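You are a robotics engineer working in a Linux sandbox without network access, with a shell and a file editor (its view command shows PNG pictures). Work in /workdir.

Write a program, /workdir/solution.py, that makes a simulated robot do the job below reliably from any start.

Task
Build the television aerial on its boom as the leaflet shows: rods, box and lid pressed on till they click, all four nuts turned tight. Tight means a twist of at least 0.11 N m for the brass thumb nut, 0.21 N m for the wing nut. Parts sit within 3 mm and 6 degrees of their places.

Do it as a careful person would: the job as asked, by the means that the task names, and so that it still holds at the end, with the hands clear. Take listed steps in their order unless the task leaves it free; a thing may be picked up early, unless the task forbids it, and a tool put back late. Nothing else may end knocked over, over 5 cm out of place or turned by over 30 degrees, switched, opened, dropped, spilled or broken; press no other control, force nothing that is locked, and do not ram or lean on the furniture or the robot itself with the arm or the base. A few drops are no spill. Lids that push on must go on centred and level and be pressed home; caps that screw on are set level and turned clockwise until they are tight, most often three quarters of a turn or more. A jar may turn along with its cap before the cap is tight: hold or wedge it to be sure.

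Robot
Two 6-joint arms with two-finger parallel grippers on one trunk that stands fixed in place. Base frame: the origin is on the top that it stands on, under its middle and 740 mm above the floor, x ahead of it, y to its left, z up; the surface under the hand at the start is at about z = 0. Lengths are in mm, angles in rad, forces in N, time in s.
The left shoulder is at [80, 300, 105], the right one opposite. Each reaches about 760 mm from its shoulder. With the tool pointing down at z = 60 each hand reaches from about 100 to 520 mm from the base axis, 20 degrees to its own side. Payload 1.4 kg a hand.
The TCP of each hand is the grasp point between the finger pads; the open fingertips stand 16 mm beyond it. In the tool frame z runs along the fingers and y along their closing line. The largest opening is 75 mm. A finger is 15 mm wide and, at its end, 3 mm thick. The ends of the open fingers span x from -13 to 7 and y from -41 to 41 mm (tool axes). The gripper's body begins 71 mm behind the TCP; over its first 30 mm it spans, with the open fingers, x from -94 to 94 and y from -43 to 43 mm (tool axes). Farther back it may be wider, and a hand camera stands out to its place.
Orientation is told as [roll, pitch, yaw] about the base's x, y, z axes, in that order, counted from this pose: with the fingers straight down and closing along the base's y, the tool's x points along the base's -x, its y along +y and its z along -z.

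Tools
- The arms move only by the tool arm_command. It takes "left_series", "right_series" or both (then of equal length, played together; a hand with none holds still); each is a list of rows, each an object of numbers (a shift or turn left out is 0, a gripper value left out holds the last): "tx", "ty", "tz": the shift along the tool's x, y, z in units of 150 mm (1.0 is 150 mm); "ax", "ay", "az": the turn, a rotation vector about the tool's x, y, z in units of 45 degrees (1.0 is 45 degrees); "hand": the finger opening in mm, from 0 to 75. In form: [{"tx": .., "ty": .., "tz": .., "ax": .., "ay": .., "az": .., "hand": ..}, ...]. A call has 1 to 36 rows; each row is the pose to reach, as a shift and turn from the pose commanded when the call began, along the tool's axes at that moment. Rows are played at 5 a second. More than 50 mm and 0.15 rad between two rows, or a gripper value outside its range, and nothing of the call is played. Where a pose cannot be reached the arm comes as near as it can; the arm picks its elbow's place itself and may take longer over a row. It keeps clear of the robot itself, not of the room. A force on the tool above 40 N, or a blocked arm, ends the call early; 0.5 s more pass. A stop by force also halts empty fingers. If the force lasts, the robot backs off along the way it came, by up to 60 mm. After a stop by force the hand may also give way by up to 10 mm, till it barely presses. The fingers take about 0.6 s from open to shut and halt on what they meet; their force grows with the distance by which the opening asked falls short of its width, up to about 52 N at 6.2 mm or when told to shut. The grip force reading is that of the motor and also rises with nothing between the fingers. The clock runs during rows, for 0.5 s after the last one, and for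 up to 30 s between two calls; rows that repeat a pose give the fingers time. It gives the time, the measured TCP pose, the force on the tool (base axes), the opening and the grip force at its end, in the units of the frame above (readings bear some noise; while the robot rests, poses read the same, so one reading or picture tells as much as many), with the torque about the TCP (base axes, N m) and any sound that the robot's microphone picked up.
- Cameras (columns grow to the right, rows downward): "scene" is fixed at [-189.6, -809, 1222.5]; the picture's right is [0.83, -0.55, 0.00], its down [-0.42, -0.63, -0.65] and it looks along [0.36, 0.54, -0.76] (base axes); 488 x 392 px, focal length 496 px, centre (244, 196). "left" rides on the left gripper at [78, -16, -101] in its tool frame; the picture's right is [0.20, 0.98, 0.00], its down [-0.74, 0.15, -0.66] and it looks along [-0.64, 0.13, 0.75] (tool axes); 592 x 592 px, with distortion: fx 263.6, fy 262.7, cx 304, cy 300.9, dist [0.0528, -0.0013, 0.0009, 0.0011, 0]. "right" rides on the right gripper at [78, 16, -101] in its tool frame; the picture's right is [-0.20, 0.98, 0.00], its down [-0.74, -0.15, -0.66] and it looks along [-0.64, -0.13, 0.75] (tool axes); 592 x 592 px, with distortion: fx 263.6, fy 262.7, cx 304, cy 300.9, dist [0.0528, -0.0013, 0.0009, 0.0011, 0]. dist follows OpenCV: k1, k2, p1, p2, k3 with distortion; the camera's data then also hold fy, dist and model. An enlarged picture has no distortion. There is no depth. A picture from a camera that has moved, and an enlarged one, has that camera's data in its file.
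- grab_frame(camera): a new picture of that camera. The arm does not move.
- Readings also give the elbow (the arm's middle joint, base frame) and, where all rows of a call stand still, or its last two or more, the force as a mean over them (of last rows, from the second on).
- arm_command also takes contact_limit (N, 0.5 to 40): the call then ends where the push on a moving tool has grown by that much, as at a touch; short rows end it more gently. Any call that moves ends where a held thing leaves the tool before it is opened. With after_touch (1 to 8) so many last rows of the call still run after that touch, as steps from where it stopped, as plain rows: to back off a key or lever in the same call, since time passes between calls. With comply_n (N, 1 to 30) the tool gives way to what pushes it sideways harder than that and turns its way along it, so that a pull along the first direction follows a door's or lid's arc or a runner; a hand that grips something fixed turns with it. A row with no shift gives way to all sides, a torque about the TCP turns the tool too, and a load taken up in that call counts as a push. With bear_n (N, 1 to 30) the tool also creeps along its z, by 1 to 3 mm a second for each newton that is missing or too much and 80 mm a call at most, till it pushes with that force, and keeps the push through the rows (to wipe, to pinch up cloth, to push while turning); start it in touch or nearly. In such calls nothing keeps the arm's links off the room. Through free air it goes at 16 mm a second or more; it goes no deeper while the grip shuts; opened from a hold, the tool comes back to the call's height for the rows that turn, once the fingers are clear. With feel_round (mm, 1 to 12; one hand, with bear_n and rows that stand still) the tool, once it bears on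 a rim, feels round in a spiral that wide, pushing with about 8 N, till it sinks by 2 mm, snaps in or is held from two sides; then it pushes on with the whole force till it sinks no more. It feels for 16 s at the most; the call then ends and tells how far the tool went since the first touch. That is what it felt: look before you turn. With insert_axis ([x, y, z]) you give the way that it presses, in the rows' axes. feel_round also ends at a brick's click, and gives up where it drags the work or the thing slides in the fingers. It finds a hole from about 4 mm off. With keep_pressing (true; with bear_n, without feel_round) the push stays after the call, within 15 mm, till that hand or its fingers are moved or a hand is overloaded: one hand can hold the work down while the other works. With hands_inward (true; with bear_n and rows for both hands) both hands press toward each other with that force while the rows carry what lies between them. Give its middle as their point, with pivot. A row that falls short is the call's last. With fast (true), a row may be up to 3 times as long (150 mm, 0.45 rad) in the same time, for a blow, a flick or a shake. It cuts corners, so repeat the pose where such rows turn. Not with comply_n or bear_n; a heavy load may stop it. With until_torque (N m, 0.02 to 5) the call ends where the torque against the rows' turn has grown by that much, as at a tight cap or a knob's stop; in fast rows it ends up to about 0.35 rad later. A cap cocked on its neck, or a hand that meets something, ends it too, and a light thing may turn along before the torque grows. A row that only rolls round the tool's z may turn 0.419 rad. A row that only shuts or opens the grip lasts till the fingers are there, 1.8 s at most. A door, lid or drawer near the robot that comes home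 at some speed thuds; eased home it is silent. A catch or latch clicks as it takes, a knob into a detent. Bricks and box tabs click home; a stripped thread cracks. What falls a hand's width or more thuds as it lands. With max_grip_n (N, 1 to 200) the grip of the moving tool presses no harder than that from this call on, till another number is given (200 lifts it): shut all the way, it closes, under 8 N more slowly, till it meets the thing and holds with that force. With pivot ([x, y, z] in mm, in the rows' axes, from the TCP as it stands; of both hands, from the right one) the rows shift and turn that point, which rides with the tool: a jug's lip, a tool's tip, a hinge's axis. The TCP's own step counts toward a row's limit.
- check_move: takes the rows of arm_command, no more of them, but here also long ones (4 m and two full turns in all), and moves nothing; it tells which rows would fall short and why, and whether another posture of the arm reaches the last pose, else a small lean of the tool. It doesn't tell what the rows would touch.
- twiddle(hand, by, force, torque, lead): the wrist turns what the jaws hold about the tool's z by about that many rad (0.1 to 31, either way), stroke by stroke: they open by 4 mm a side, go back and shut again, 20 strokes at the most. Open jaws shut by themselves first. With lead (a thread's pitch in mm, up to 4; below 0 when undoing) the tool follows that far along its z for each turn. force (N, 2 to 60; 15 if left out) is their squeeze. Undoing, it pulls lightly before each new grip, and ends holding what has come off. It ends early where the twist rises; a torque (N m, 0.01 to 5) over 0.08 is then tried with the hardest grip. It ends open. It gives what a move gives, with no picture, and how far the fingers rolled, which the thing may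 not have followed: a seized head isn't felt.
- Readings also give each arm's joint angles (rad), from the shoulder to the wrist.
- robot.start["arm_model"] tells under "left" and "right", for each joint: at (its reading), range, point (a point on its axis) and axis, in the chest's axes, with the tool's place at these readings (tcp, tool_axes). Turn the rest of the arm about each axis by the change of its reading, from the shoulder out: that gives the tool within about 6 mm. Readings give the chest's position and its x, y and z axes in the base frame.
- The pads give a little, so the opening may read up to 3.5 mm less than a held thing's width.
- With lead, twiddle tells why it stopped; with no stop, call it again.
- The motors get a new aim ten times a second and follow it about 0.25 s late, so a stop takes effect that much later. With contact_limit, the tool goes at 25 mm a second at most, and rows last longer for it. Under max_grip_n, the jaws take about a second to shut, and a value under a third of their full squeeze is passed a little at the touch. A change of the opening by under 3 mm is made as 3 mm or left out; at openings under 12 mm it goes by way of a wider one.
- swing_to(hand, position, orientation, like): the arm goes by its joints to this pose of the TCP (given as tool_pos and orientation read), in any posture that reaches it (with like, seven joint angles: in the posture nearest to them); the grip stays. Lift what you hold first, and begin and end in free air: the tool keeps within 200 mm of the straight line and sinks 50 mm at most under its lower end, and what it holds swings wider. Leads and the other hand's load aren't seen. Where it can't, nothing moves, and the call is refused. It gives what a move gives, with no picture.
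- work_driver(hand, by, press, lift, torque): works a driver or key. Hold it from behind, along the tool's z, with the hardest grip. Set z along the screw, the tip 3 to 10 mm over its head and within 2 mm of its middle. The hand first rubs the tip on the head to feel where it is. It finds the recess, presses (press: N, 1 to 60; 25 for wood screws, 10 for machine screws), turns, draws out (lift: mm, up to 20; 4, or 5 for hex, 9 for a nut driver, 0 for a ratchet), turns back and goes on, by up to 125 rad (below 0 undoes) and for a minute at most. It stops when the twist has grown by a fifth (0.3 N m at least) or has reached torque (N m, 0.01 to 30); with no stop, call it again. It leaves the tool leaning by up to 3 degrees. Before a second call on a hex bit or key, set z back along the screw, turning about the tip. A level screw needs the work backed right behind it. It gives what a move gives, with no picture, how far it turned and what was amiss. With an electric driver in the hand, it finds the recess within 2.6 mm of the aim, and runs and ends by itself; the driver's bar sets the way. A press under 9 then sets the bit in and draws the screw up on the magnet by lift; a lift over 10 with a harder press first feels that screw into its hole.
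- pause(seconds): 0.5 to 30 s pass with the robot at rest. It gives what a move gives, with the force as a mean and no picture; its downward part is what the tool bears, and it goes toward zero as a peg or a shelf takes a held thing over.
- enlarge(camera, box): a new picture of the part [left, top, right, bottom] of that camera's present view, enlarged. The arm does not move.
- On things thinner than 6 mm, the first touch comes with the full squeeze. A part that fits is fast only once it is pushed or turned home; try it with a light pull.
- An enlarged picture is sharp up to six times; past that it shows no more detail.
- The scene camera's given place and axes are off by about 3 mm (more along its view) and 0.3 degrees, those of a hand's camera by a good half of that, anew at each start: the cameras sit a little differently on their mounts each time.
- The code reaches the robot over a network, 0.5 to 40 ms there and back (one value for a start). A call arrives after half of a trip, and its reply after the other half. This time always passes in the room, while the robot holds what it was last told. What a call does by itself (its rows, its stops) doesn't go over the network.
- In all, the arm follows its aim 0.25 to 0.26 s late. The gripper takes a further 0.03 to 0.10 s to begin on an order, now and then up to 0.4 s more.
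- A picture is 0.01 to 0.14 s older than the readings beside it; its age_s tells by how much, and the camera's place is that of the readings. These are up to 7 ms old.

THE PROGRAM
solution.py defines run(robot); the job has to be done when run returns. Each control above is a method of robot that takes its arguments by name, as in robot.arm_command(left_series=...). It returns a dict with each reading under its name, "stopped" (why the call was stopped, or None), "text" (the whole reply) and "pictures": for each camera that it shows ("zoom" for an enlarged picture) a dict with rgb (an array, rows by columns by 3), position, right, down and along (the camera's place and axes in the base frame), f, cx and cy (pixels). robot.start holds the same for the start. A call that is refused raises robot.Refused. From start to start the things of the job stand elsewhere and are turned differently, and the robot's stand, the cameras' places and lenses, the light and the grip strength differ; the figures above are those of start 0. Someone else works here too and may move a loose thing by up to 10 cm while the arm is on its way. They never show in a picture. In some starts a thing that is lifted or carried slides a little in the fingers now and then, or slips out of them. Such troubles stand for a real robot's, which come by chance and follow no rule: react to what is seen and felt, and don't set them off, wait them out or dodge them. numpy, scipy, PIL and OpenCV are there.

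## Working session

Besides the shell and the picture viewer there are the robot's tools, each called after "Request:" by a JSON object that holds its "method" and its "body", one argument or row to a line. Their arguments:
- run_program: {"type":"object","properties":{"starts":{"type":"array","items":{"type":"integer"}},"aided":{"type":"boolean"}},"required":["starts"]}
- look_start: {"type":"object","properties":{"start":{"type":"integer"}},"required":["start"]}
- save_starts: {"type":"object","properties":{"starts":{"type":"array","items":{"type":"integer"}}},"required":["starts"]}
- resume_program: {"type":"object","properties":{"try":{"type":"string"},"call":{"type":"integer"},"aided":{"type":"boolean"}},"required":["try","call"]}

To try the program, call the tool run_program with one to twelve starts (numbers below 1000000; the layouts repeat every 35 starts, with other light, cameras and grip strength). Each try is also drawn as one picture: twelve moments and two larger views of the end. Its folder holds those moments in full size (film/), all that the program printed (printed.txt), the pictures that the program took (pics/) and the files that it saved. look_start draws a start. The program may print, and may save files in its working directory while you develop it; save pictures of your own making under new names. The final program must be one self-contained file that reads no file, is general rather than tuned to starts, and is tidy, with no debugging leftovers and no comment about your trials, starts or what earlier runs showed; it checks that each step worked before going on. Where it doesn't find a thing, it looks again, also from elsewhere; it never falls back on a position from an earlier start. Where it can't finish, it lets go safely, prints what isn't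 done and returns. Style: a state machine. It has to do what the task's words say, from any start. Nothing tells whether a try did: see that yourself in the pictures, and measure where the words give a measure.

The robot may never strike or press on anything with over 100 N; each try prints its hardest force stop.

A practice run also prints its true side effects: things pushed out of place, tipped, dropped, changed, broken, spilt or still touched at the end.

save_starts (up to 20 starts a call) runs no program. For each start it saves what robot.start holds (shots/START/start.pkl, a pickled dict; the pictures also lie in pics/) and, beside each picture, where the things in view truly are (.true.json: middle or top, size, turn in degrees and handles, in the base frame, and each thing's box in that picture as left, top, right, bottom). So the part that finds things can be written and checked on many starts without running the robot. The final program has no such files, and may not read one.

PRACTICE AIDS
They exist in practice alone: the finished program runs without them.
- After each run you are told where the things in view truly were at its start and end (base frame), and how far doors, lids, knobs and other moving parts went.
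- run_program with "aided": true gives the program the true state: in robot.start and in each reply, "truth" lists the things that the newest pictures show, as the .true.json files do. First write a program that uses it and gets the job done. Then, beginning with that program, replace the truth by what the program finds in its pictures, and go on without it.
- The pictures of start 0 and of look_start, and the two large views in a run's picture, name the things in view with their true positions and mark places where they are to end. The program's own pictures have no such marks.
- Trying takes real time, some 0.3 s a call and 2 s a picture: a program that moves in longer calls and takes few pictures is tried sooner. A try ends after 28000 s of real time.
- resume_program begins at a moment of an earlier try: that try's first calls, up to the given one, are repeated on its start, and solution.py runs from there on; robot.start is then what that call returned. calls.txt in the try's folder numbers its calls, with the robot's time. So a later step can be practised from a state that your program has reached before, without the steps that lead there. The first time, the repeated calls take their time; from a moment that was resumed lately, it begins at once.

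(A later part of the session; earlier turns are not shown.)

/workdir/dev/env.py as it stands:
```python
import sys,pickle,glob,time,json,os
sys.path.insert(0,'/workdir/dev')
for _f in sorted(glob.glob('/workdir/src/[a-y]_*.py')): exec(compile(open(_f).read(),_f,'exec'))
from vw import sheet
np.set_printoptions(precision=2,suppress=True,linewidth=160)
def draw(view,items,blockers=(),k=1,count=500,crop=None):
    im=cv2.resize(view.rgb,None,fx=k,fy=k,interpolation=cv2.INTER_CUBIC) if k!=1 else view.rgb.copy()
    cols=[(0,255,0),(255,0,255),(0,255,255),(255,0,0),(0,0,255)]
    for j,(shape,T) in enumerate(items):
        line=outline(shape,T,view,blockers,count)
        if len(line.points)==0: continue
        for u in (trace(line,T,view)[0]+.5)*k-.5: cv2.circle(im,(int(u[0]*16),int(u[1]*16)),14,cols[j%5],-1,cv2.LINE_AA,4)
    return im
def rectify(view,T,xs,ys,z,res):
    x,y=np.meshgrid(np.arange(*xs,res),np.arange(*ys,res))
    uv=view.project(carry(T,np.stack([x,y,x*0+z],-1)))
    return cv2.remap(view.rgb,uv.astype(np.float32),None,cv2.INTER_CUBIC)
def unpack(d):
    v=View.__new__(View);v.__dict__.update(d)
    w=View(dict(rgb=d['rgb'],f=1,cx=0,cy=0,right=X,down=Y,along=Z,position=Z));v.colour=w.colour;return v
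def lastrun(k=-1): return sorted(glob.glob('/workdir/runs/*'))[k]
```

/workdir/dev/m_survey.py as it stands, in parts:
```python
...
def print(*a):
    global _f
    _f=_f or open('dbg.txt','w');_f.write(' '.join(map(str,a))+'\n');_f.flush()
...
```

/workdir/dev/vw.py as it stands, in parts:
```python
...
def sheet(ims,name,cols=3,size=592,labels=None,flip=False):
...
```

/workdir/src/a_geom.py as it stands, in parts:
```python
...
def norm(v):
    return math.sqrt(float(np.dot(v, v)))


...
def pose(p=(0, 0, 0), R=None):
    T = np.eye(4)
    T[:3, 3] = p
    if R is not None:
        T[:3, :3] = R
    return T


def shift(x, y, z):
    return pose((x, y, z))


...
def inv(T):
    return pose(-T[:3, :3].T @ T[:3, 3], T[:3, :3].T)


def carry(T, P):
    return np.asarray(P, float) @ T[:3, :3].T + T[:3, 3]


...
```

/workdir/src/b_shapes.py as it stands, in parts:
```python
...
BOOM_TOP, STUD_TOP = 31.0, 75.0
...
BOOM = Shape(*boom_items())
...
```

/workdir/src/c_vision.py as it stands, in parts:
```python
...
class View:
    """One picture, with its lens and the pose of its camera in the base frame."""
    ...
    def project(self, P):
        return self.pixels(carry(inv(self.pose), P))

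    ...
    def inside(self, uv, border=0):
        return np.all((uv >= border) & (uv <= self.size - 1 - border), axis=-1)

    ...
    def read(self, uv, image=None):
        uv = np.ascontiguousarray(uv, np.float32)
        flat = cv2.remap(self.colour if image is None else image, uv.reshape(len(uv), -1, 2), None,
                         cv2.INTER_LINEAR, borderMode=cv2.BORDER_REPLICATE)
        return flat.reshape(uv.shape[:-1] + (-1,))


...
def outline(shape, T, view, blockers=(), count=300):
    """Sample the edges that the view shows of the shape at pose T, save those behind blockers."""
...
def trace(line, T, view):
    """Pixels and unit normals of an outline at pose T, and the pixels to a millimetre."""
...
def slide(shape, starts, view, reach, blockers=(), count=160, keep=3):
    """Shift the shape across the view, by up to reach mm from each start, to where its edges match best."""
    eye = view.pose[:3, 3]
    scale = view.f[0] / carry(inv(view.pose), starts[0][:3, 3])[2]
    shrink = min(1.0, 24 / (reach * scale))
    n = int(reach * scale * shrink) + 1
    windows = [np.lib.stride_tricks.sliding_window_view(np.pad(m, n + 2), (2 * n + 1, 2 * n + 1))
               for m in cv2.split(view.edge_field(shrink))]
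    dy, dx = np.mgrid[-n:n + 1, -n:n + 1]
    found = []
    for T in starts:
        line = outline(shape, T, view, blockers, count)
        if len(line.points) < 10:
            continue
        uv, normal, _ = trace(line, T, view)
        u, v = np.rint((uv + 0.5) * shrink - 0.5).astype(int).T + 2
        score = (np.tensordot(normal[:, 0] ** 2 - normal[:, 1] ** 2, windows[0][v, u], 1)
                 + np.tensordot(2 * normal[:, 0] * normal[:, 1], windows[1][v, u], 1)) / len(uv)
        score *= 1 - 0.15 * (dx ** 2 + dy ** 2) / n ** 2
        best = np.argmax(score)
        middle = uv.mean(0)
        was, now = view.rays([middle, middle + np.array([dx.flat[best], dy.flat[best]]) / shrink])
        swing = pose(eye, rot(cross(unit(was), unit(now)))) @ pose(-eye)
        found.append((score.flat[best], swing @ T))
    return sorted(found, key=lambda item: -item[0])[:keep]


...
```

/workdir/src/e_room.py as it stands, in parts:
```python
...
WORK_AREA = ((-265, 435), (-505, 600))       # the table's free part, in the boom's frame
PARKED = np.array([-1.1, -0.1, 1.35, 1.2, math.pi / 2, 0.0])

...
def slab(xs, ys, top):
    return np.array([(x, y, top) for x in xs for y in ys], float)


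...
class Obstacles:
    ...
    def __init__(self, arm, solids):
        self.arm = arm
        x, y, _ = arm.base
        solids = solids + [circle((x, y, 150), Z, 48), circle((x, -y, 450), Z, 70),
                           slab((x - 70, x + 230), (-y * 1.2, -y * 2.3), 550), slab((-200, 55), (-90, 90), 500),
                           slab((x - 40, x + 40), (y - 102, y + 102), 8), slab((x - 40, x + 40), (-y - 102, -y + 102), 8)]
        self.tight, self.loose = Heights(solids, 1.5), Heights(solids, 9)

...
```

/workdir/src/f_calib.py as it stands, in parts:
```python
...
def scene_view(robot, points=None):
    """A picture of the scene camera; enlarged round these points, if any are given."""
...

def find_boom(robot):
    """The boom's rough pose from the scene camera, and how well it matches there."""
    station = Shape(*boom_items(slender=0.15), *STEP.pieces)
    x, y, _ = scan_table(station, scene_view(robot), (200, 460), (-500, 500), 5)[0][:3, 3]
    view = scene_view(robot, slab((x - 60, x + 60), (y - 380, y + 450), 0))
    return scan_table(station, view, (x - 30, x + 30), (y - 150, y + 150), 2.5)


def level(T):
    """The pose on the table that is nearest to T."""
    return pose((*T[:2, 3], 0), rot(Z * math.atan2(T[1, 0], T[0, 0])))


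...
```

Request:
{"method": "run_program", "body": {
  "starts": [0,2,3,5],
  "aided": true
}}

```text
start 0: the program crashed; ended at 93 s after 40 calls; force stops 0; side effects: none; picture: runs/015_start0/film.png
truly, at the start (base frame, mm): folded dipole middle [476.0, 504.0, 11.0], turned -149.0 degrees; matching board middle [478.0, 52.0, 7.0], turned -87.0 degrees; mast clamp block middle [227.0, 440.0, 11.0], turned 176.0 degrees; mast clamp strap middle [687.0, 407.0, 8.0], turned 54.0 degrees; short aerial rod middle [195.0, -409.0, 8.0], turned 138.0 degrees; short aerial rod middle [196.0, -222.0, 8.0], turned -12.0 degrees; short aerial rod middle [444.0, -271.0, 8.0], turned 22.0 degrees; short aerial rod middle [582.0, -336.0, 8.0], turned 149.0 degrees; short aerial rod middle [331.0, -394.0, 8.0], turned 36.0 degrees; short aerial rod middle [587.0, -437.0, 8.0], turned -104.0 degrees; short aerial rod middle [184.0, 0.0, 8.0], turned -176.0 degrees; short aerial rod middle [416.0, -127.0, 8.0], turned -11.0 degrees; long reflector rod middle [160.0, 204.0, 8.0], turned -6.0 degrees; junction box base middle [457.0, 291.0, 19.0], turned -83.0 degrees; brass thumb nut middle [484.0, -77.0, 9.0], turned 167.0 degrees; junction box lid middle [494.0, 162.0, 18.0], turned 69.0 degrees
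truly, at the end (base frame, mm): folded dipole middle [476.0, 504.0, 11.0], turned -149.0 degrees; matching board middle [478.0, 52.0, 7.0], turned -87.0 degrees; mast clamp block middle [227.0, 440.0, 11.0], turned 176.0 degrees; mast clamp strap middle [687.0, 407.0, 8.0], turned 54.0 degrees; short aerial rod middle [195.0, -409.0, 8.0], turned 138.0 degrees; short aerial rod middle [196.0, -222.0, 8.0], turned -12.0 degrees; short aerial rod middle [444.0, -271.0, 8.0], turned 22.0 degrees; short aerial rod middle [582.0, -336.0, 8.0], turned 149.0 degrees; short aerial rod middle [331.0, -394.0, 8.0], turned 36.0 degrees; short aerial rod middle [587.0, -437.0, 8.0], turned -104.0 degrees; short aerial rod middle [184.0, 0.0, 8.0], turned -176.0 degrees; short aerial rod middle [416.0, -127.0, 8.0], turned -11.0 degrees; long reflector rod middle [160.0, 204.0, 8.0], turned -6.0 degrees; junction box base middle [457.0, 291.0, 19.0], turned -83.0 degrees; brass thumb nut middle [258.0, -124.0, 9.0], turned -39.0 degrees; junction box lid middle [494.0, 162.0, 18.0], turned 69.0 degrees
Traceback (most recent call last):
  File "solution.py", line 1214, in run
    cal=cell.calibrate()
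  File "solution.py", line 1173, in calibrate
    raise Trouble(f"the {arm.side} camera does not find the boom")
<run_path>.Trouble: the left camera does not find the boom

start 2: the program crashed; ended at 55 s after 21 calls; force stops 0; side effects: none; picture: runs/015_start2/film.png
truly, at the start (base frame, mm): folded dipole middle [275.0, 389.0, 15.0], turned -88.0 degrees; matching board middle [634.0, 408.0, 7.0], turned 172.0 degrees; mast clamp block middle [466.0, 570.0, 11.0], turned -88.0 degrees; mast clamp strap middle [389.0, 568.0, 8.0], turned 78.0 degrees; short aerial rod middle [220.0, -365.0, 8.0], turned -98.0 degrees; short aerial rod middle [161.0, -62.0, 8.0], turned 12.0 degrees; short aerial rod middle [362.0, -275.0, 8.0], turned -86.0 degrees; short aerial rod middle [424.0, -383.0, 8.0], turned -19.0 degrees; short aerial rod middle [462.0, -49.0, 8.0], turned 51.0 degrees; short aerial rod middle [696.0, -170.0, 8.0], turned -86.0 degrees; short aerial rod middle [242.0, 59.0, 8.0], turned 156.0 degrees; short aerial rod middle [449.0, -198.0, 8.0], turned -69.0 degrees; long reflector rod middle [321.0, 477.0, 14.0], turned -78.0 degrees; junction box base middle [547.0, 526.0, 19.0], turned 18.0 degrees; junction box lid middle [529.0, 386.0, 18.0], turned -150.0 degrees; blue plug-in module middle [407.0, -522.0, 32.0], turned -90.0 degrees
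truly, at the end (base frame, mm): folded dipole middle [275.0, 389.0, 15.0], turned -88.0 degrees; matching board middle [634.0, 408.0, 7.0], turned 172.0 degrees; mast clamp block middle [466.0, 570.0, 11.0], turned -88.0 degrees; short aerial rod middle [220.0, -365.0, 8.0], turned -98.0 degrees; short aerial rod middle [161.0, -62.0, 8.0], turned 12.0 degrees; short aerial rod middle [362.0, -275.0, 8.0], turned -86.0 degrees; short aerial rod middle [424.0, -383.0, 8.0], turned -19.0 degrees; short aerial rod middle [462.0, -49.0, 8.0], turned 51.0 degrees; short aerial rod middle [696.0, -170.0, 8.0], turned -86.0 degrees; short aerial rod middle [449.0, -198.0, 8.0], turned -69.0 degrees; long reflector rod middle [321.0, 477.0, 14.0], turned -78.0 degrees; junction box base middle [547.0, 526.0, 19.0], turned 18.0 degrees; junction box lid middle [529.0, 386.0, 18.0], turned -150.0 degrees; aerial boom middle [330.0, 70.0, 46.0], turned -90.0 degrees; tuner module middle [287.0, -608.0, 31.0], turned -90.0 degrees; yellow plug-in module middle [287.0, -522.0, 32.0], turned -90.0 degrees
Traceback (most recent call last):
  File "solution.py", line 1214, in run
    cal=cell.calibrate()
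  File "solution.py", line 1168, in calibrate
    found += calibration.sight(arm, arm.look())
             ~~~~~~~~~~~~~~~~~^^^^^^^^^^^^^^^^^
  File "solution.py", line 1211, in sight2
    p=arm.pose.copy();ok=sight(self,arm,view);log['cal'].append((arm.side,arm.q,view.rgb,ok))
                         ~~~~~^^^^^^^^^^^^^^^
  File "solution.py", line 1038, in sight
    found = seek(BOOM, self.boom, view, 4 * doubt, [(gripper(round(arm.opening)), arm.pose)])
  File "solution.py", line 584, in seek
    starts = [expected] + [T for _, T in slide(shape, turned, view, max(reach, 1.5), blockers)]
                                         ~~~~~^^^^^^^^^^^^^^^^^^^^^^^^^^^^^^^^^^^^^^^^^^^^^^^^
  File "solution.py", line 551, in slide
    for m in cv2.split(view.edge_field(shrink))]
                       ~~~~~~~~~~~~~~~^^^^^^^^
  File "solution.py", line 395, in edge_field
    small = cv2.resize(self.colour, None, fx=shrink, fy=shrink, interpolation=cv2.INTER_AREA)
cv2.error: OpenCV(4.12.0) /io/opencv/modules/imgproc/src/resize.cpp:4211: error: (-215:Assertion failed) inv_scale_x > 0 in function 'resize'

start 3: the program crashed; ended at 63 s after 37 calls; force stops 0; side effects: none; picture: runs/015_start3/film.png
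truly, at the start (base frame, mm): folded dipole middle [485.0, 736.0, 11.0], turned -108.0 degrees; matching board middle [464.0, 370.0, 7.0], turned -105.0 degrees; mast clamp block middle [630.0, 640.0, 11.0], turned -5.0 degrees; mast clamp strap middle [246.0, 491.0, 8.0], turned 68.0 degrees; short aerial rod middle [421.0, 155.0, 8.0], turned 6.0 degrees; short aerial rod middle [109.0, -40.0, 8.0], turned -28.0 degrees; short aerial rod middle [154.0, 89.0, 8.0], turned 115.0 degrees; short aerial rod middle [377.0, -94.0, 8.0], turned 70.0 degrees; short aerial rod middle [580.0, -109.0, 8.0], turned -38.0 degrees; short aerial rod middle [369.0, -6.0, 8.0], turned -80.0 degrees; short aerial rod middle [242.0, 231.0, 8.0], turned -177.0 degrees; short aerial rod middle [511.0, 32.0, 14.0], turned -31.0 degrees; long reflector rod middle [168.0, 669.0, 8.0], turned -25.0 degrees; junction box base middle [421.0, 549.0, 19.0], turned 23.0 degrees; brass thumb nut middle [200.0, 293.0, 9.0], turned -43.0 degrees; junction box lid middle [200.0, 374.0, 18.0], turned 91.0 degrees
truly, at the end (base frame, mm): folded dipole middle [485.0, 736.0, 11.0], turned -108.0 degrees; matching board middle [464.0, 370.0, 7.0], turned -105.0 degrees; mast clamp block middle [630.0, 640.0, 11.0], turned -5.0 degrees; short aerial rod middle [421.0, 155.0, 8.0], turned 6.0 degrees; short aerial rod middle [109.0, -40.0, 8.0], turned -28.0 degrees; short aerial rod middle [154.0, 89.0, 8.0], turned 115.0 degrees; short aerial rod middle [377.0, -94.0, 8.0], turned 70.0 degrees; short aerial rod middle [580.0, -109.0, 8.0], turned -38.0 degrees; short aerial rod middle [369.0, -6.0, 8.0], turned -80.0 degrees; short aerial rod middle [242.0, 231.0, 8.0], turned -177.0 degrees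; short aerial rod middle [511.0, 32.0, 14.0], turned -31.0 degrees; long reflector rod middle [168.0, 669.0, 8.0], turned -25.0 degrees; junction box base middle [421.0, 549.0, 19.0], turned 23.0 degrees; brass thumb nut middle [396.0, 272.0, 9.0], turned 90.0 degrees; brass thumb nut middle [200.0, 293.0, 9.0], turned -43.0 degrees; junction box lid middle [200.0, 374.0, 18.0], turned 91.0 degrees
Traceback (most recent call last):
  File "solution.py", line 1214, in run
    cal=cell.calibrate()
  File "solution.py", line 1173, in calibrate
    raise Trouble(f"the {arm.side} camera does not find the boom")
<run_path>.Trouble: the left camera does not find the boom

start 5: the program ran to its end; ended at 218 s after 103 calls; force stops 0; side effects: none; picture: runs/015_start5/film.png
truly, at the start (base frame, mm): folded dipole middle [570.0, 162.0, 11.0], turned -88.0 degrees; mast clamp strap middle [523.0, 264.0, 8.0], turned 8.0 degrees; short aerial rod middle [168.0, -615.0, 8.0], turned -121.0 degrees; short aerial rod middle [179.0, -451.0, 8.0], turned 166.0 degrees; short aerial rod middle [544.0, -620.0, 8.0], turned 162.0 degrees; short aerial rod middle [410.0, -309.0, 8.0], turned 164.0 degrees; short aerial rod middle [394.0, -538.0, 8.0], turned 160.0 degrees; short aerial rod middle [619.0, -514.0, 8.0], turned -90.0 degrees; short aerial rod middle [184.0, -263.0, 8.0], turned -137.0 degrees; long reflector rod middle [276.0, 229.0, 8.0], turned 76.0 degrees; junction box base middle [510.0, 25.0, 19.0], turned -84.0 degrees; junction box lid middle [505.0, -75.0, 18.0], turned -23.0 degrees; wing nut middle [249.0, -408.0, 5.0], turned -30.0 degrees; yellow plug-in module middle [287.0, -772.0, 32.0], turned -90.0 degrees; white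 plug-in module middle [347.0, -772.0, 32.0], turned -90.0 degrees; blue plug-in module middle [407.0, -772.0, 32.0], turned -90.0 degrees
truly, at the end (base frame, mm): folded dipole middle [570.0, 162.0, 11.0], turned -88.0 degrees; matching board middle [163.0, -86.0, 7.0], turned -56.0 degrees; mast clamp block middle [255.0, 49.0, 11.0], turned -92.0 degrees; mast clamp strap middle [523.0, 264.0, 8.0], turned 8.0 degrees; short aerial rod middle [168.0, -615.0, 8.0], turned -121.0 degrees; short aerial rod middle [179.0, -451.0, 8.0], turned 166.0 degrees; short aerial rod middle [544.0, -620.0, 8.0], turned 162.0 degrees; short aerial rod middle [410.0, -309.0, 8.0], turned 164.0 degrees; short aerial rod middle [394.0, -538.0, 8.0], turned 160.0 degrees; short aerial rod middle [619.0, -514.0, 8.0], turned -90.0 degrees; short aerial rod middle [462.0, -189.0, 8.0], turned -85.0 degrees; short aerial rod middle [184.0, -263.0, 8.0], turned -137.0 degrees; long reflector rod middle [276.0, 229.0, 8.0], turned 76.0 degrees; junction box base middle [510.0, 25.0, 19.0], turned -84.0 degrees; brass thumb nut middle [499.0, -438.0, 9.0], turned -100.0 degrees; brass thumb nut middle [261.0, -173.0, 9.0], turned -101.0 degrees
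```

```bash
cd /workdir && for s in 0 2 3 5; do echo == $s; head -40 runs/015_start$s/dbg.txt; done; python - <<'E'
import json,glob
for s in (0,2,3,5):
    for f in glob.glob(f'shots/{s}/pics/*.true.json'):
        for t in json.load(open(f)):
            if isinstance(t,dict) and ('boom' in t['name'] or 'step' in t['name'] or 'cradle' in t['name'] or 'leaf' in t['name']): print(s,t)
E
```

```text
== 0
boom [453.6  -33.67   0.  ] 0.2438850500889184 8.719463586807251
leaf [575.14  20.88   0.  ] 0.954194354613622
left False [-0.11  0.75  1.    1.4   1.14  0.4 ] [0. 0. 0. 0. 0. 0.] [453.6 -33.7] 15s
left False [-0.17  0.64  1.24  1.43  1.2   1.24] [0. 0. 0. 0. 0. 0.] [453.6 -33.7] 17s
left False [-0.2   0.49  1.5   1.2   1.15  1.2 ] [0. 0. 0. 0. 0. 0.] [453.6 -33.7] 18s
left False [0.81 0.95 0.74 0.82 1.49 1.58] [0. 0. 0. 0. 0. 0.] [453.6 -33.7] 22s
left False [ 0.96  0.89  0.79  1.46  2.01 -1.29] [0. 0. 0. 0. 0. 0.] [453.6 -33.7] 27s
left False [0.2  0.65 1.2  1.   1.03 0.41] [0. 0. 0. 0. 0. 0.] [453.6 -33.7] 31s
left False [ 0.57  0.84  0.8   1.48  2.   -0.46] [0. 0. 0. 0. 0. 0.] [453.6 -33.7] 34s
left False [ 1.16  1.04  0.6   1.2   2.1  -1.34] [0. 0. 0. 0. 0. 0.] [453.6 -33.7] 36s
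left False [ 0.87  0.97  0.55  1.44  2.05 -0.49] [0. 0. 0. 0. 0. 0.] [453.6 -33.7] 38s
left False [0.41 0.76 0.95 1.17 1.02 1.28] [0. 0. 0. 0. 0. 0.] [453.6 -33.7] 41s
left False [-0.17  0.42  1.56  0.91  1.01  0.34] [0. 0. 0. 0. 0. 0.] [453.6 -33.7] 44s
left False [ 0.7   0.61  1.29  1.28  2.01 -1.23] [0. 0. 0. 0. 0. 0.] [453.6 -33.7] 48s
left False [0.44 0.79 0.83 1.08 0.98 0.43] [0. 0. 0. 0. 0. 0.] [453.6 -33.7] 51s
left False [ 0.14  0.67  0.94  1.41  1.15 -0.93] [0. 0. 0. 0. 0. 0.] [453.6 -33.7] 53s
== 2
boom [338.7   52.22   0.  ] 0.5466779942911671 8.569990396499634
leaf [573.47  98.51   0.  ] 0.9174815756082535
left True [0.7  0.96 0.73 1.3  1.09 1.32] [-0.08 -4.61  6.23 -0.   -0.01 -0.01] [330.7  63. ] 15s
left True [-0.96 -0.16  2.24  1.14  0.86  0.52] [-0.79 -5.91 -1.18 -0.02 -0.    0.  ] [326.1  65.1] 18s
left True [ 0.86 -0.04  2.29  0.78  2.28 -0.82] [ 0.67 -1.01 -0.77  0.    0.01 -0.  ] [326.4  65.9] 23s
left True [-0.47 -0.63  2.26  1.11  1.34  1.22] [ 0.58  0.26 -0.31 -0.    0.    0.  ] [326.2  65.6] 28s
== 3
boom [196.24  41.95   0.  ] 0.17926979756521177 9.034974575042725
leaf [571.16 317.     0.  ] 0.9473171444733938
left False [-0.17  0.28  1.82  1.46  1.31 -0.37] [0. 0. 0. 0. 0. 0.] [196.2  42. ] 16s
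left False [0.26 0.18 1.9  1.42 1.34 1.04] [0. 0. 0. 0. 0. 0.] [196.2  42. ] 18s
left False [0.93 0.92 0.77 1.46 1.14 1.3 ] [0. 0. 0. 0. 0. 0.] [196.2  42. ] 20s
left False [-0.45  0.13  1.99  1.38  1.34  0.14] [0. 0. 0. 0. 0. 0.] [196.2  42. ] 22s
left False [0.2  0.07 2.02 1.32 1.27 0.94] [0. 0. 0. 0. 0. 0.] [196.2  42. ] 24s
left False [0.48 0.26 1.81 1.48 1.87 0.28] [0. 0. 0. 0. 0. 0.] [196.2  42. ] 26s
left False [0.38 0.25 1.79 1.31 1.23 0.22] [0. 0. 0. 0. 0. 0.] [196.2  42. ] 28s
left False [ 0.6   0.41  1.54  1.45  1.24 -0.33] [0. 0. 0. 0. 0. 0.] [196.2  42. ] 30s
left False [-0.07  0.07  1.91  1.44  1.65  0.54] [0. 0. 0. 0. 0. 0.] [196.2  42. ] 32s
left False [ 0.37  0.14  1.86  1.42  1.52 -0.63] [0. 0. 0. 0. 0. 0.] [196.2  42. ] 35s
left False [-0.52  0.02  2.07  1.32  1.27  0.04] [0. 0. 0. 0. 0. 0.] [196.2  42. ] 37s
left False [0.32 0.12 1.92 1.2  1.16 0.15] [0. 0. 0. 0. 0. 0.] [196.2  42. ] 39s
left False [0.78 0.57 1.3  1.29 1.14 0.35] [0. 0. 0. 0. 0. 0.] [196.2  42. ] 40s
left False [ 0.92  0.17  1.99  1.47  1.69 -1.02] [0. 0. 0. 0. 0. 0.] [196.2  42. ] 43s
== 5
boom [ 325.86 -179.07    0.  ] 0.41360276753763753 7.638716697692871
leaf [ 580.17 -182.81    0.  ] 0.9109558045864106
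left True [0.65 0.94 0.69 1.37 1.09 0.44] [-4.33  1.02  0.3  -0.01 -0.01 -0.05] [ 324.1 -181.5] 16s
left True [ 0.86 -0.44  2.45  0.56  2.03  1.8 ] [ 1.23  2.34 -0.15  0.03  0.01 -0.01] [ 325.8 -175.4] 18s
left True [ 1.4   0.59  1.39  0.9   2.12 -1.26] [-2.1  -0.42 -0.75 -0.    0.    0.  ] [ 325.5 -177.1] 22s
left True [0.15 0.16 2.05 0.79 0.99 1.04] [-0.62  0.81 -0.71  0.   -0.01 -0.  ] [ 325.8 -176.4] 26s
left True [1.   0.94 0.6  0.99 1.49 0.69] [-0.16 -0.54 -0.14 -0.   -0.   -0.  ] [ 326.1 -176.6] 29s
left True [ 1.02 -0.32  2.09  1.05  2.08  1.98] [ 0.35 -0.23  0.22  0.   -0.    0.  ] [ 326.1 -176.8] 31s
left True [ 1.2   0.6   1.3   1.41  1.93 -1.23] [ 0.07 -0.06 -0.13 -0.    0.    0.  ] [ 326.1 -176.9] 35s
left True [ 1.12 -0.24  2.3   0.5   1.78 -1.4 ] [-0.19  0.39 -0.05 -0.   -0.    0.  ] [ 325.9 -176.9] 37s
right True [ 0.12  0.47  1.53  1.47  1.85 -1.18] [ 0.93  4.14  2.87  0.01 -0.06 -0.02] [ 332.3 -175.8] 44s
right True [-1.27 -0.09  2.09  1.21  0.98  0.7 ] [ 0.08  3.84 -2.9   0.02  0.01 -0.01] [ 329.4 -176.6] 47s
right True [ 1.24  0.76  0.93  1.29  2.05 -0.46] [-0.09  0.14 -1.53 -0.01  0.    0.  ] [ 329.3 -176.7] 52s
right True [ 1.01 -0.12  2.23  0.45  2.01  1.78] [ 0.92  0.19  0.91  0.   -0.   -0.  ] [ 329.1 -176.8] 55s
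right True [-0.48 -0.54  2.14  0.93  1.52 -0.08] [-0.06 -0.14  0.27  0.    0.   -0.  ] [ 329.2 -176.8] 57s
right True [-0.9  -0.15  2.25  1.18  0.87  0.47] [ 0.14 -0.13  0.06  0.    0.   -0.  ] [ 329.2 -176.7] 59s
right True [0.77 0.71 0.86 1.4  1.54 0.65] [-0.33  0.45  0.02  0.   -0.    0.  ] [ 329.2 -176.7] 62s
right True [-0.86 -0.5   2.42  0.81  1.37  1.26] [-0.08  0.01 -0.22  0.    0.   -0.  ] [ 329.2 -176.8] 64s
res [-0.08  0.21  0.66 -0.02  0.15  0.11]
res [ 0.38 -1.58  0.97  0.45  0.57  0.24]
res [-0.08  0.4  -1.12  0.16  0.25 -0.14]
res [-0.27  0.08  0.27  0.15 -0.22  0.24]
res [-1.35 -0.61  0.04 -0.15 -0.29 -0.23]
res [ 0.94 -0.82  0.64  0.37  0.01  0.18]
res [-0.04  0.05 -0.29 -0.06 -0.13  0.24]
res [ 0.35  0.89 -0.35 -0.05 -0.33 -0.02]
res [-1.86  0.43  1.1   0.55 -1.88  0.17]
res [ 1.51  0.07  0.3   0.13  0.87 -0.07]
res [-1.35  0.16 -0.39 -0.11 -0.1   0.54]
res [ 1.26 -0.24  1.02  0.19  0.08 -0.17]
res [ 1.05  0.24  0.99 -0.23  0.56 -0.22]
res [ 0.43 -0.12  0.32  0.07  0.24 -0.28]
res [-1.27  1.12  0.24  0.04 -0.17  0.23]
res [ 0.07  0.45 -0.66 -0.28  0.35 -0.25]
left [-0.52  0.58 -0.16  1.12 -0.69 -4.45  1.52 -1.46  1.75  0.06 -0.02  0.4   0.42] fr [ 5.5 12.6  9.5 11.4 11.2 10.3] droop [-0.3  0.6 -2.9  3.   0.1 -0.7] [-2.01 -3.35  2.58  0.   -0.   -0.  ]
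right [ 0.04 -0.33 -0.29 -0.24 -0.26  1.63 -2.35  0.88 -1.4   0.04 -0.01  0.42  0.77] fr [ 6.1 16.8 16.  14.9 11.3  6.9] droop [ 1.8 -3.9  6.  -0.1 -0.   1.1] [-2.41 -1.16  1.77  0.   -0.   -0.  ]
tile [172. 323.   0.] right [1.25 0.56 1.08 1.   1.51 1.45] [425. 425.] 67s
tile [332. 323.   0.] left [-0.14  0.06  1.46  1.48  1.58  0.01] [366. 366.] 72s
tile [492. 324.   0.] left [-0.51  0.35  1.33  1.35  1.2   1.19] [460. 460.] 74s
tile [652. 324.   0.] left [-0.18  0.6   0.89  1.23  1.52  1.54] [419. 419.] 75s
```

```bash
cd /workdir && ls runs/015_start0/pics | head; cat dev/vw.py; cat > dev/t19.py <<'E'
from env import *
ims=[]
for s in (0,3,2,5):
    fs=sorted(glob.glob(f'/workdir/runs/015_start{s}/pics/*scene.png'))
    im=cv2.imread(fs[1] if len(fs)>1 else fs[0])[...,::-1]
    ims.append(cv2.resize(im,None,fx=1.6,fy=1.6,interpolation=cv2.INTER_CUBIC))
sheet(ims,2,'a') if False else cv2.imwrite('/workdir/v/a.jpg',np.vstack([np.hstack(ims[:2]),np.hstack(ims[2:])])[...,::-1])
E
cd dev && python t19.py
```

```text
000_left.json
000_left.png
000_right.json
000_right.png
000_scene.json
000_scene.png
007_scene.json
007_scene.png
008_zoom.json
008_zoom.png
import cv2,numpy as np
def sheet(ims,name,cols=3,size=592,labels=None,flip=False):
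    out=[]
    for i,im in enumerate(ims):
        im=np.ascontiguousarray(im[::-1,::-1] if flip else im)
        k=size/max(im.shape[:2]); im=cv2.resize(im,None,fx=k,fy=k,interpolation=cv2.INTER_AREA if k<1 else cv2.INTER_CUBIC)
        c=np.zeros((size,size,3),np.uint8);c[:im.shape[0],:im.shape[1]]=im[:size,:size]
        cv2.putText(c,str(labels[i] if labels else i),(5,20),0,.6,(255,0,255),2);out.append(c)
    while len(out)%cols: out.append(out[0]*0)
    cv2.imwrite('/workdir/v/'+name+'.jpg',np.vstack([np.hstack(out[i:i+cols]) for i in range(0,len(out),cols)])[...,::-1],[1,92])
```

View /workdir/v/a.jpg

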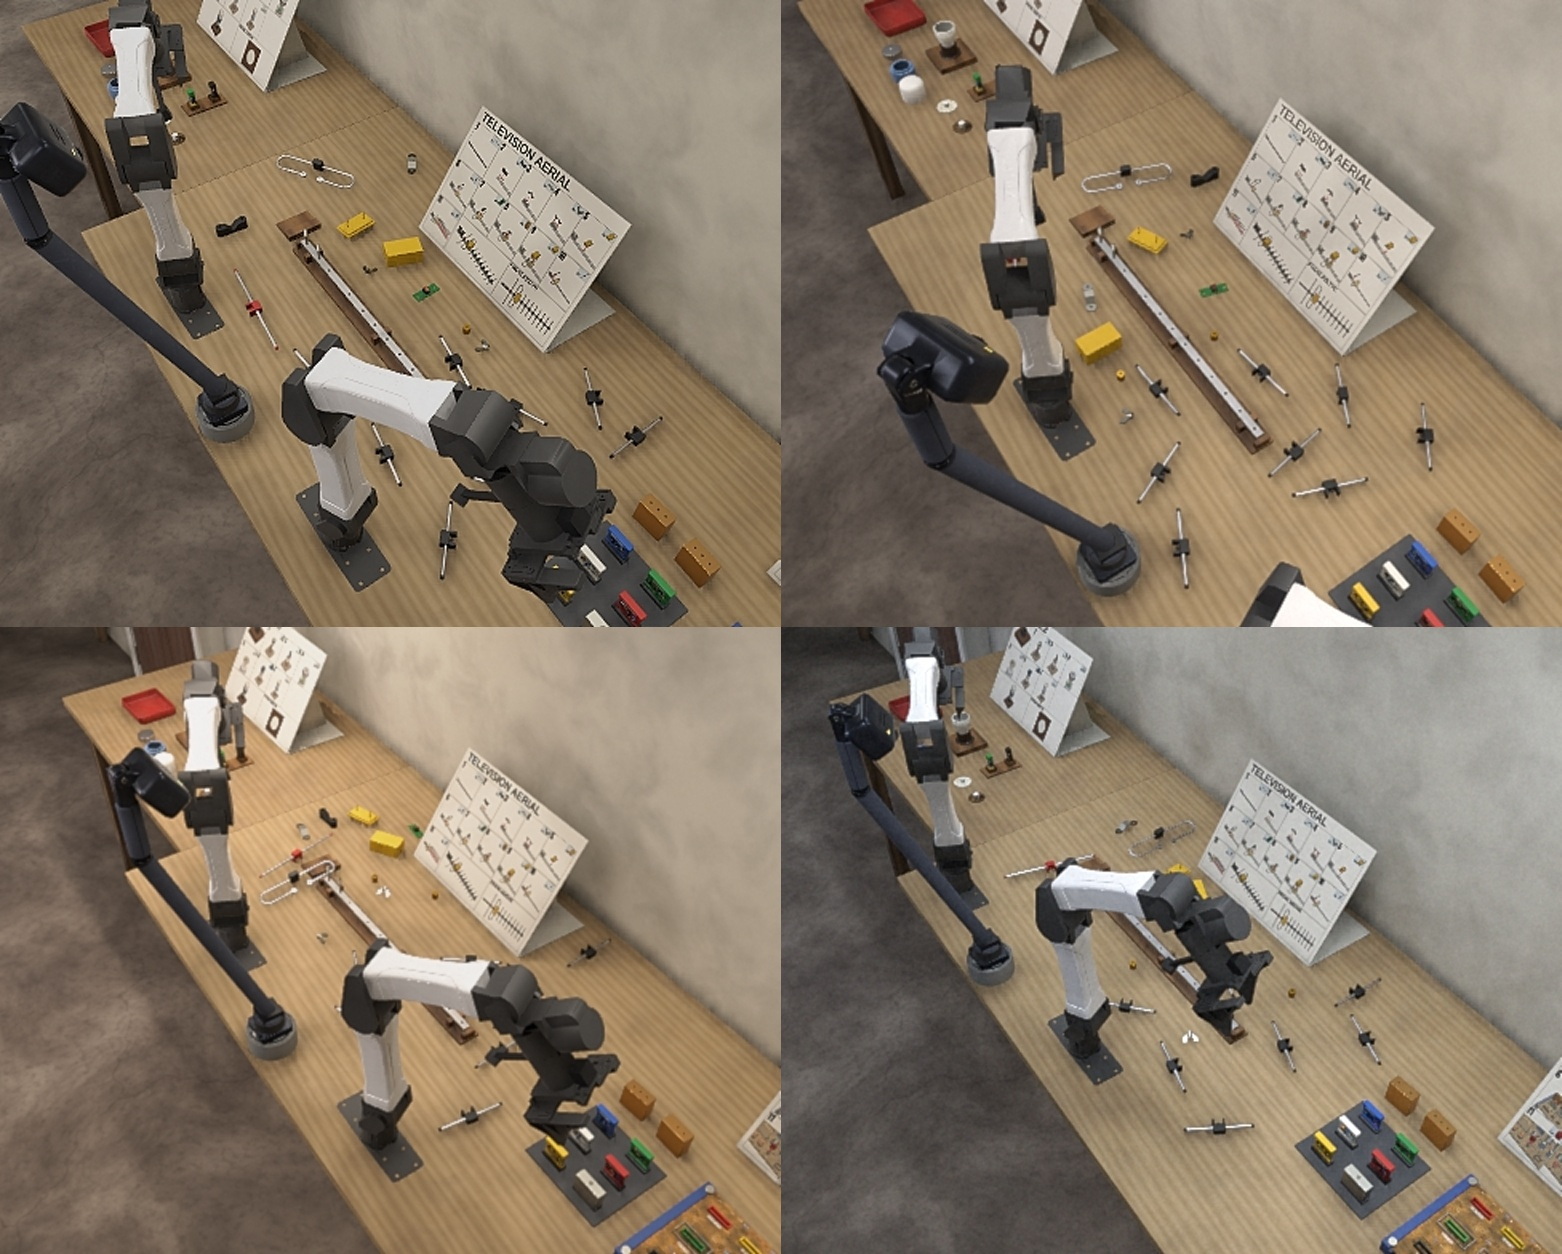

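```bash
cd /workdir/dev && cat > t20.py <<'E'
from env import *
for s in range(20):
    st=pickle.load(open(f'/workdir/shots/{s}/start.pkl','rb'))
    p=st['pictures']['scene']
    tr=[]
    for f in glob.glob(f'/workdir/shots/{s}/pics/*.true.json'):
        j=json.load(open(f)); tr+= j if isinstance(j,list) else j.get('things',[])
    b=[t['centre'] for t in tr if t['name']=='aerial boom']
    print(s,np.array(p['position']),np.array(p['along']),p['f'],b[:1])
print(st['arm_model']['left']['range'],st['arm_model']['right']['range'])
print({t['name'] for t in tr})
E
python t20.py
```

```text
0 [-189.6 -809.  1222.5] [ 0.36  0.54 -0.76] 495.9 []
1 [-343.5 1134.7 1372.2] [ 0.37 -0.6  -0.71] 538.5 [[330.0, -80.0, 46.0]]
2 [ -398.7 -1049.3  1362.3] [ 0.39  0.59 -0.7 ] 538.5 []
3 [-180. -455. 1287.] [ 0.33  0.51 -0.79] 515.8 []
4 [-161.5  653.4 1329.9] [ 0.36 -0.51 -0.78] 525.2 []
5 [ -413.3 -1298.2  1404. ] [ 0.4   0.58 -0.71] 538.5 []
6 [  67.1  510.7 1019.5] [ 0.16 -0.47 -0.87] 442.3 []
7 [ 83.9 618.  960.6] [ 0.24 -0.51 -0.83] 346.0 []
8 [-182.1 -854.4 1302. ] [ 0.32  0.42 -0.85] 521.7 []
9 [-122.9 -285.6  991.7] [ 0.29  0.39 -0.88] 370.7 []
10 [-307.7  889.9 1075.1] [ 0.46 -0.59 -0.66] 538.5 []
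11 [ -93.3  653.7 1346.1] [ 0.32 -0.44 -0.84] 538.5 []
12 [ -75.9  373.7 1489. ] [ 0.26 -0.21 -0.94] 446.4 []
13 [-114.1  654.3 1332.9] [ 0.28 -0.5  -0.82] 538.5 []
14 [-1065.   1549.9  1560.6] [ 0.57 -0.54 -0.62] 538.5 []
15 [  58.8  281.1 1207.1] [ 0.16 -0.19 -0.97] 374.9 []
16 [ -229.1 -1364.4  1481.7] [ 0.31  0.6  -0.73] 538.5 []
17 [-200.4  608.8 1326.1] [ 0.35 -0.42 -0.84] 538.0 []
18 [-950.6 1417.  1374.4] [ 0.52 -0.65 -0.56] 538.5 []
19 [-76.2 620.3 864. ] [ 0.3  -0.61 -0.73] 384.8 []
[[-2.58309, 3.01942], [-1.53589, 2.05949], [0.0, 0.0], [0.03491, 3.05433], [-1.53589, 1.53589], [0.03491, 3.10669], [-2.05949, 2.05949]] [[-2.58309, 3.01942], [-1.53589, 2.05949], [0.0, 0.0], [0.03491, 3.05433], [-1.53589, 1.53589], [0.03491, 3.10669], [-2.05949, 2.05949]]
{'matching board', 'brass thumb nut', 'mast clamp block', 'mast clamp strap', 'junction box base', 'short aerial rod', 'folded dipole', 'long reflector rod'}
```

```bash
cd /workdir/dev && cat > t21.py <<'E'
from env import *
for r in ('014_start1','015_start5'):
    l=pickle.load(open(f'/workdir/runs/{r}/log.pkl','rb'))
    vs=[unpack(v[4]) for v in l['views']]
    for k,t in l['truth'].items():
        c=np.array(t['centre'])
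        v=min(zip(l['views'],vs),key=lambda a:norm(a[0][3]-c))[1]
        uv=v.project(c[None]+np.array([[0,0,0]]))
        if not v.inside(uv,5).all(): continue
        med=np.median(v.colour.reshape(-1,3),0)
        print(t['name'][:18].ljust(18),t['size'],t['tilt'],t['foot_top_z'],v.read(uv[None])[0,0]-med,med)
    c=carry(l['boom'],[(0,20,31),(15,20,7),(-15,20,7),(0,335,6)])
    for p in c:
        v=min(zip(l['views'],vs),key=lambda a:norm(a[0][3]-p))[1];print(v.read(v.project(p[None])[None])[0,0]-np.median(v.colour.reshape(-1,3),0))
E
python t21.py
```

```text
folded dipole      [49.0, 208.0, 28.0] 0 [6.0, 34.0] [-0.59  0.09  0.04] [4.99 0.17 0.36]
matching board     [22.0, 58.0, 13.0] 0 [0.0, 13.0] [-0.56  0.09 -0.07] [5.06 0.14 0.33]
mast clamp block   [72.0, 20.0, 22.0] 0 [0.0, 22.0] [-0.88 -0.14 -0.33] [4.89 0.17 0.36]
short aerial rod   [16.0, 128.0, 27.0] 90 [0.0, 16.0] [-0.98 -0.11 -0.28] [5.01 0.17 0.35]
short aerial rod   [16.0, 128.0, 27.0] 90 [0.0, 16.0] [-0.66 -0.13 -0.32] [5.02 0.14 0.32]
short aerial rod   [16.0, 128.0, 27.0] 90 [0.0, 16.0] [-0.69 -0.12 -0.33] [5.15 0.14 0.34]
short aerial rod   [16.0, 128.0, 27.0] 90 [0.0, 16.0] [-0.57 -0.12 -0.32] [5.03 0.14 0.33]
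short aerial rod   [16.0, 128.0, 27.0] 90 [0.0, 16.0] [-1.01 -0.01 -0.03] [4.97 0.14 0.32]
short aerial rod   [16.0, 128.0, 27.0] 90 [0.0, 16.0] [-0.76 -0.12 -0.28] [4.97 0.14 0.32]
long reflector rod [16.0, 230.0, 27.0] 90 [0.0, 16.0] [-0.39  0.7   0.15] [4.96 0.17 0.36]
junction box base  [43.0, 77.0, 38.0] 0 [0.0, 38.0] [0.1  0.05 0.81] [5.02 0.14 0.34]
wing nut           [30.0, 12.0, 22.0] 108 [-4.0, 14.0] [-0.2  -0.1  -0.21] [5.04 0.13 0.32]
aerial boom        [555.0, 15.0, 59.0] 0 [16.0, 75.0] [ 0.35 -0.12 -0.29] [5.02 0.14 0.32]
short aerial rod   [16.0, 128.0, 27.0] 90 [0.0, 16.0] [-0.41 -0.13 -0.31] [5.12 0.13 0.32]
brass thumb nut    [14.0, 14.0, 17.0] 0 [0.0, 17.0] [-0.39  0.11  0.7 ] [5.1  0.13 0.31]
brass thumb nut    [14.0, 14.0, 17.0] 0 [0.0, 17.0] [ 0.38 -0.13  0.24] [5.1  0.13 0.31]
wing nut           [30.0, 12.0, 22.0] 108 [-4.0, 14.0] [-0.72 -0.01 -0.05] [5.1  0.13 0.31]
yellow plug-in mod [46.0, 12.0, 49.0] 0 [7.0, 56.0] [-0.96 -0.08 -0.2 ] [5.16 0.14 0.32]
[ 0.5  -0.15 -0.32]
[-0.4   0.05 -0.01]
[-0.28  0.04 -0.05]
[-0.31 -0.05 -0.22]
folded dipole      [49.0, 208.0, 28.0] 14 [-9.0, 31.0] [-0.13  0.01 -0.  ] [4.92 0.1  0.27]
mast clamp strap   [72.0, 20.0, 16.0] 0 [0.0, 16.0] [ 0.05 -0.12 -0.24] [5.01 0.1  0.27]
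short aerial rod   [16.0, 128.0, 27.0] 90 [0.0, 16.0] [-0.44 -0.13 -0.31] [5.06 0.13 0.27]
short aerial rod   [16.0, 128.0, 27.0] 90 [0.0, 16.0] [-0.52 -0.15 -0.32] [5.01 0.1  0.26]
short aerial rod   [16.0, 128.0, 27.0] 90 [0.0, 16.0] [-0.6  -0.15 -0.32] [5.03 0.14 0.28]
short aerial rod   [16.0, 128.0, 27.0] 90 [0.0, 16.0] [-0.55 -0.14 -0.31] [4.87 0.14 0.27]
short aerial rod   [16.0, 128.0, 27.0] 90 [0.0, 16.0] [-0.63 -0.13 -0.31] [5.04 0.13 0.27]
short aerial rod   [16.0, 128.0, 27.0] 90 [0.0, 16.0] [-0.66 -0.15 -0.32] [4.92 0.14 0.28]
short aerial rod   [16.0, 128.0, 27.0] 90 [0.0, 16.0] [-0.43 -0.15 -0.31] [5.02 0.1  0.26]
long reflector rod [16.0, 230.0, 27.0] 90 [0.0, 16.0] [-0.6   0.69  0.2 ] [4.91 0.1  0.27]
junction box base  [43.0, 77.0, 38.0] 0 [0.0, 38.0] [0.04 0.05 0.78] [4.96 0.1  0.27]
junction box lid   [43.0, 77.0, 35.0] 0 [0.0, 35.0] [0.15 0.04 0.74] [4.96 0.1  0.27]
wing nut           [30.0, 12.0, 22.0] 108 [-4.0, 14.0] [-0.32 -0.08 -0.15] [5.01 0.1  0.26]
yellow plug-in mod [46.0, 12.0, 49.0] 0 [7.0, 56.0] [-0.51  0.04  0.41] [5.04 0.13 0.27]
white plug-in modu [46.0, 12.0, 49.0] 0 [7.0, 56.0] [-0.52 -0.19 -0.37] [5.04 0.13 0.27]
brass thumb nut    [14.0, 14.0, 17.0] 0 [0.0, 17.0] [0.05 0.08 0.74] [4.9  0.14 0.27]
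brass thumb nut    [14.0, 14.0, 17.0] 0 [0.0, 17.0] [-0.1   0.08  0.63] [4.87 0.14 0.27]
aerial boom        [555.0, 15.0, 59.0] 0 [16.0, 75.0] [-1.   -0.01 -0.17] [4.87 0.14 0.27]
short aerial rod   [16.0, 128.0, 27.0] 90 [0.0, 16.0] [-0.52 -0.14 -0.32] [4.86 0.14 0.27]
wing nut           [30.0, 12.0, 22.0] 108 [-4.0, 14.0] [-0.51  0.01 -0.02] [4.9  0.14 0.27]
mast clamp block   [72.0, 20.0, 22.0] 0 [0.0, 22.0] [-1.18 -0.14 -0.33] [4.95 0.1  0.26]
matching board     [22.0, 58.0, 13.0] 0 [0.0, 13.0] [-0.45 -0.1  -0.28] [5.04 0.1  0.26]
[ 0.55 -0.14 -0.31]
[-0.08 -0.04 -0.19]
[-0.26  0.04 -0.05]
[-0.23  0.05 -0.04]
```

```bash
cd /workdir && python - <<'E'
import re
p='src/c_vision.py';s=open(p).read()
s=s.replace('''    eye = view.pose[:3, 3]
    scale = view.f[0] / carry(inv(view.pose), starts[0][:3, 3])[2]
    shrink = min(1.0, 24 / (reach * scale))
    n = int(reach * scale * shrink) + 1
''','''    eye = view.pose[:3, 3]
    lines = [(T, line) for T in starts for line in [outline(shape, T, view, blockers, count)] if len(line.points) >= 10]
    if not lines:
        return []
    scale = np.median(trace(lines[0][1], lines[0][0], view)[2])
    shrink = min(1.0, 24 / (reach * scale))
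    n = int(reach * scale * shrink) + 1
''').replace('''    for T in starts:
        line = outline(shape, T, view, blockers, count)
        if len(line.points) < 10:
            continue
''','''    for T, line in lines:
''')
open(p,'w').write(s)
p='src/f_calib.py';s=open(p).read()
a=s.index('def find_boom');b=s.index('def level')
s=s[:a]+'''def boom_stripe(view, xs, ys):
    """Where the view shows a stripe as long as the boom: bright and grey, beside the cradle's dark flank."""
    x, y = np.meshgrid(xs, ys, indexing="ij")
    near, flank, top, beyond = (view.read(view.project(np.stack([x + dx, y, 0 * x + z], -1)))
                                for dx, z in ((-38, 0), (-17, 7), (0, BOOM_TOP), (18, BOOM_TOP)))
    signs = [(top - flank)[..., 0] / 2, (near - flank)[..., 0], (top - beyond)[..., 0], (near - top)[..., 2]]
    evidence = np.clip(np.min(signs, axis=0) / 0.08, 0, 1)
    share = cv2.blur(evidence, (int(555 / (ys[1] - ys[0])) | 1, 3), borderType=cv2.BORDER_CONSTANT)
    i, j = np.unravel_index(np.argmax(share), share.shape)
    return xs[i], ys[j], share[i, j]


def find_boom(robot):
    """The boom's rough pose from the scene camera, and the share of its length that shows there."""
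    x, y, _ = boom_stripe(scene_view(robot), np.arange(150, 520, 2.0), np.arange(-900, 900, 4.0))
    view = scene_view(robot, slab((x - 60, x + 60), (y - 450, y + 450), 0))
    x, y, share = boom_stripe(view, x + np.arange(-20, 20, 1.5), y + np.arange(-550, 550, 2.0))
    return shift(x, y, 0), share


'''+s[b:]
open(p,'w').write(s)
p='src/e_room.py';s=open(p).read()
s=s.replace('PARKED = np.array([-1.1, -0.1,','PARKED = np.array([-1.55, -0.1,')
s=s.replace('slab((x - 70, x + 230), (-y * 1.2, -y * 2.3), 550)','slab((x - 70, x + 80), (-y, -y * 2.5), 550)')
open(p,'w').write(s)
E
cd dev && cat > t22.py <<'E'
from env import *
ims=[]
for s in range(20):
    st=pickle.load(open(f'/workdir/shots/{s}/start.pkl','rb'))
    v=View(st['pictures']['scene'])
    x,y,sh=boom_stripe(v,np.arange(150, 520, 2.0), np.arange(-900, 900, 4.0));print(s,x,y,round(sh,2))
    ims.append(draw(v,[(BOOM,shift(x,y,0))],count=60))
sheet(ims,'a',5,390)
E
python t22.py
```

```text
0 326.0 32.0 0.68
1 326.0 -80.0 0.68
2 336.0 52.0 0.78
3 324.0 324.0 1.0
4 316.0 -180.0 1.0
5 326.0 -76.0 0.24
6 332.0 -144.0 0.8
7 326.0 24.0 0.61
8 338.0 44.0 0.53
9 326.0 220.0 0.99
10 334.0 -80.0 0.63
11 322.0 -168.0 0.85
12 326.0 -56.0 0.85
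13 334.0 -176.0 0.83
14 312.0 212.0 0.56
15 316.0 4.0 0.91
16 328.0 -136.0 0.27
17 326.0 -40.0 0.78
18 336.0 -116.0 0.47
19 330.0 -240.0 0.67
```

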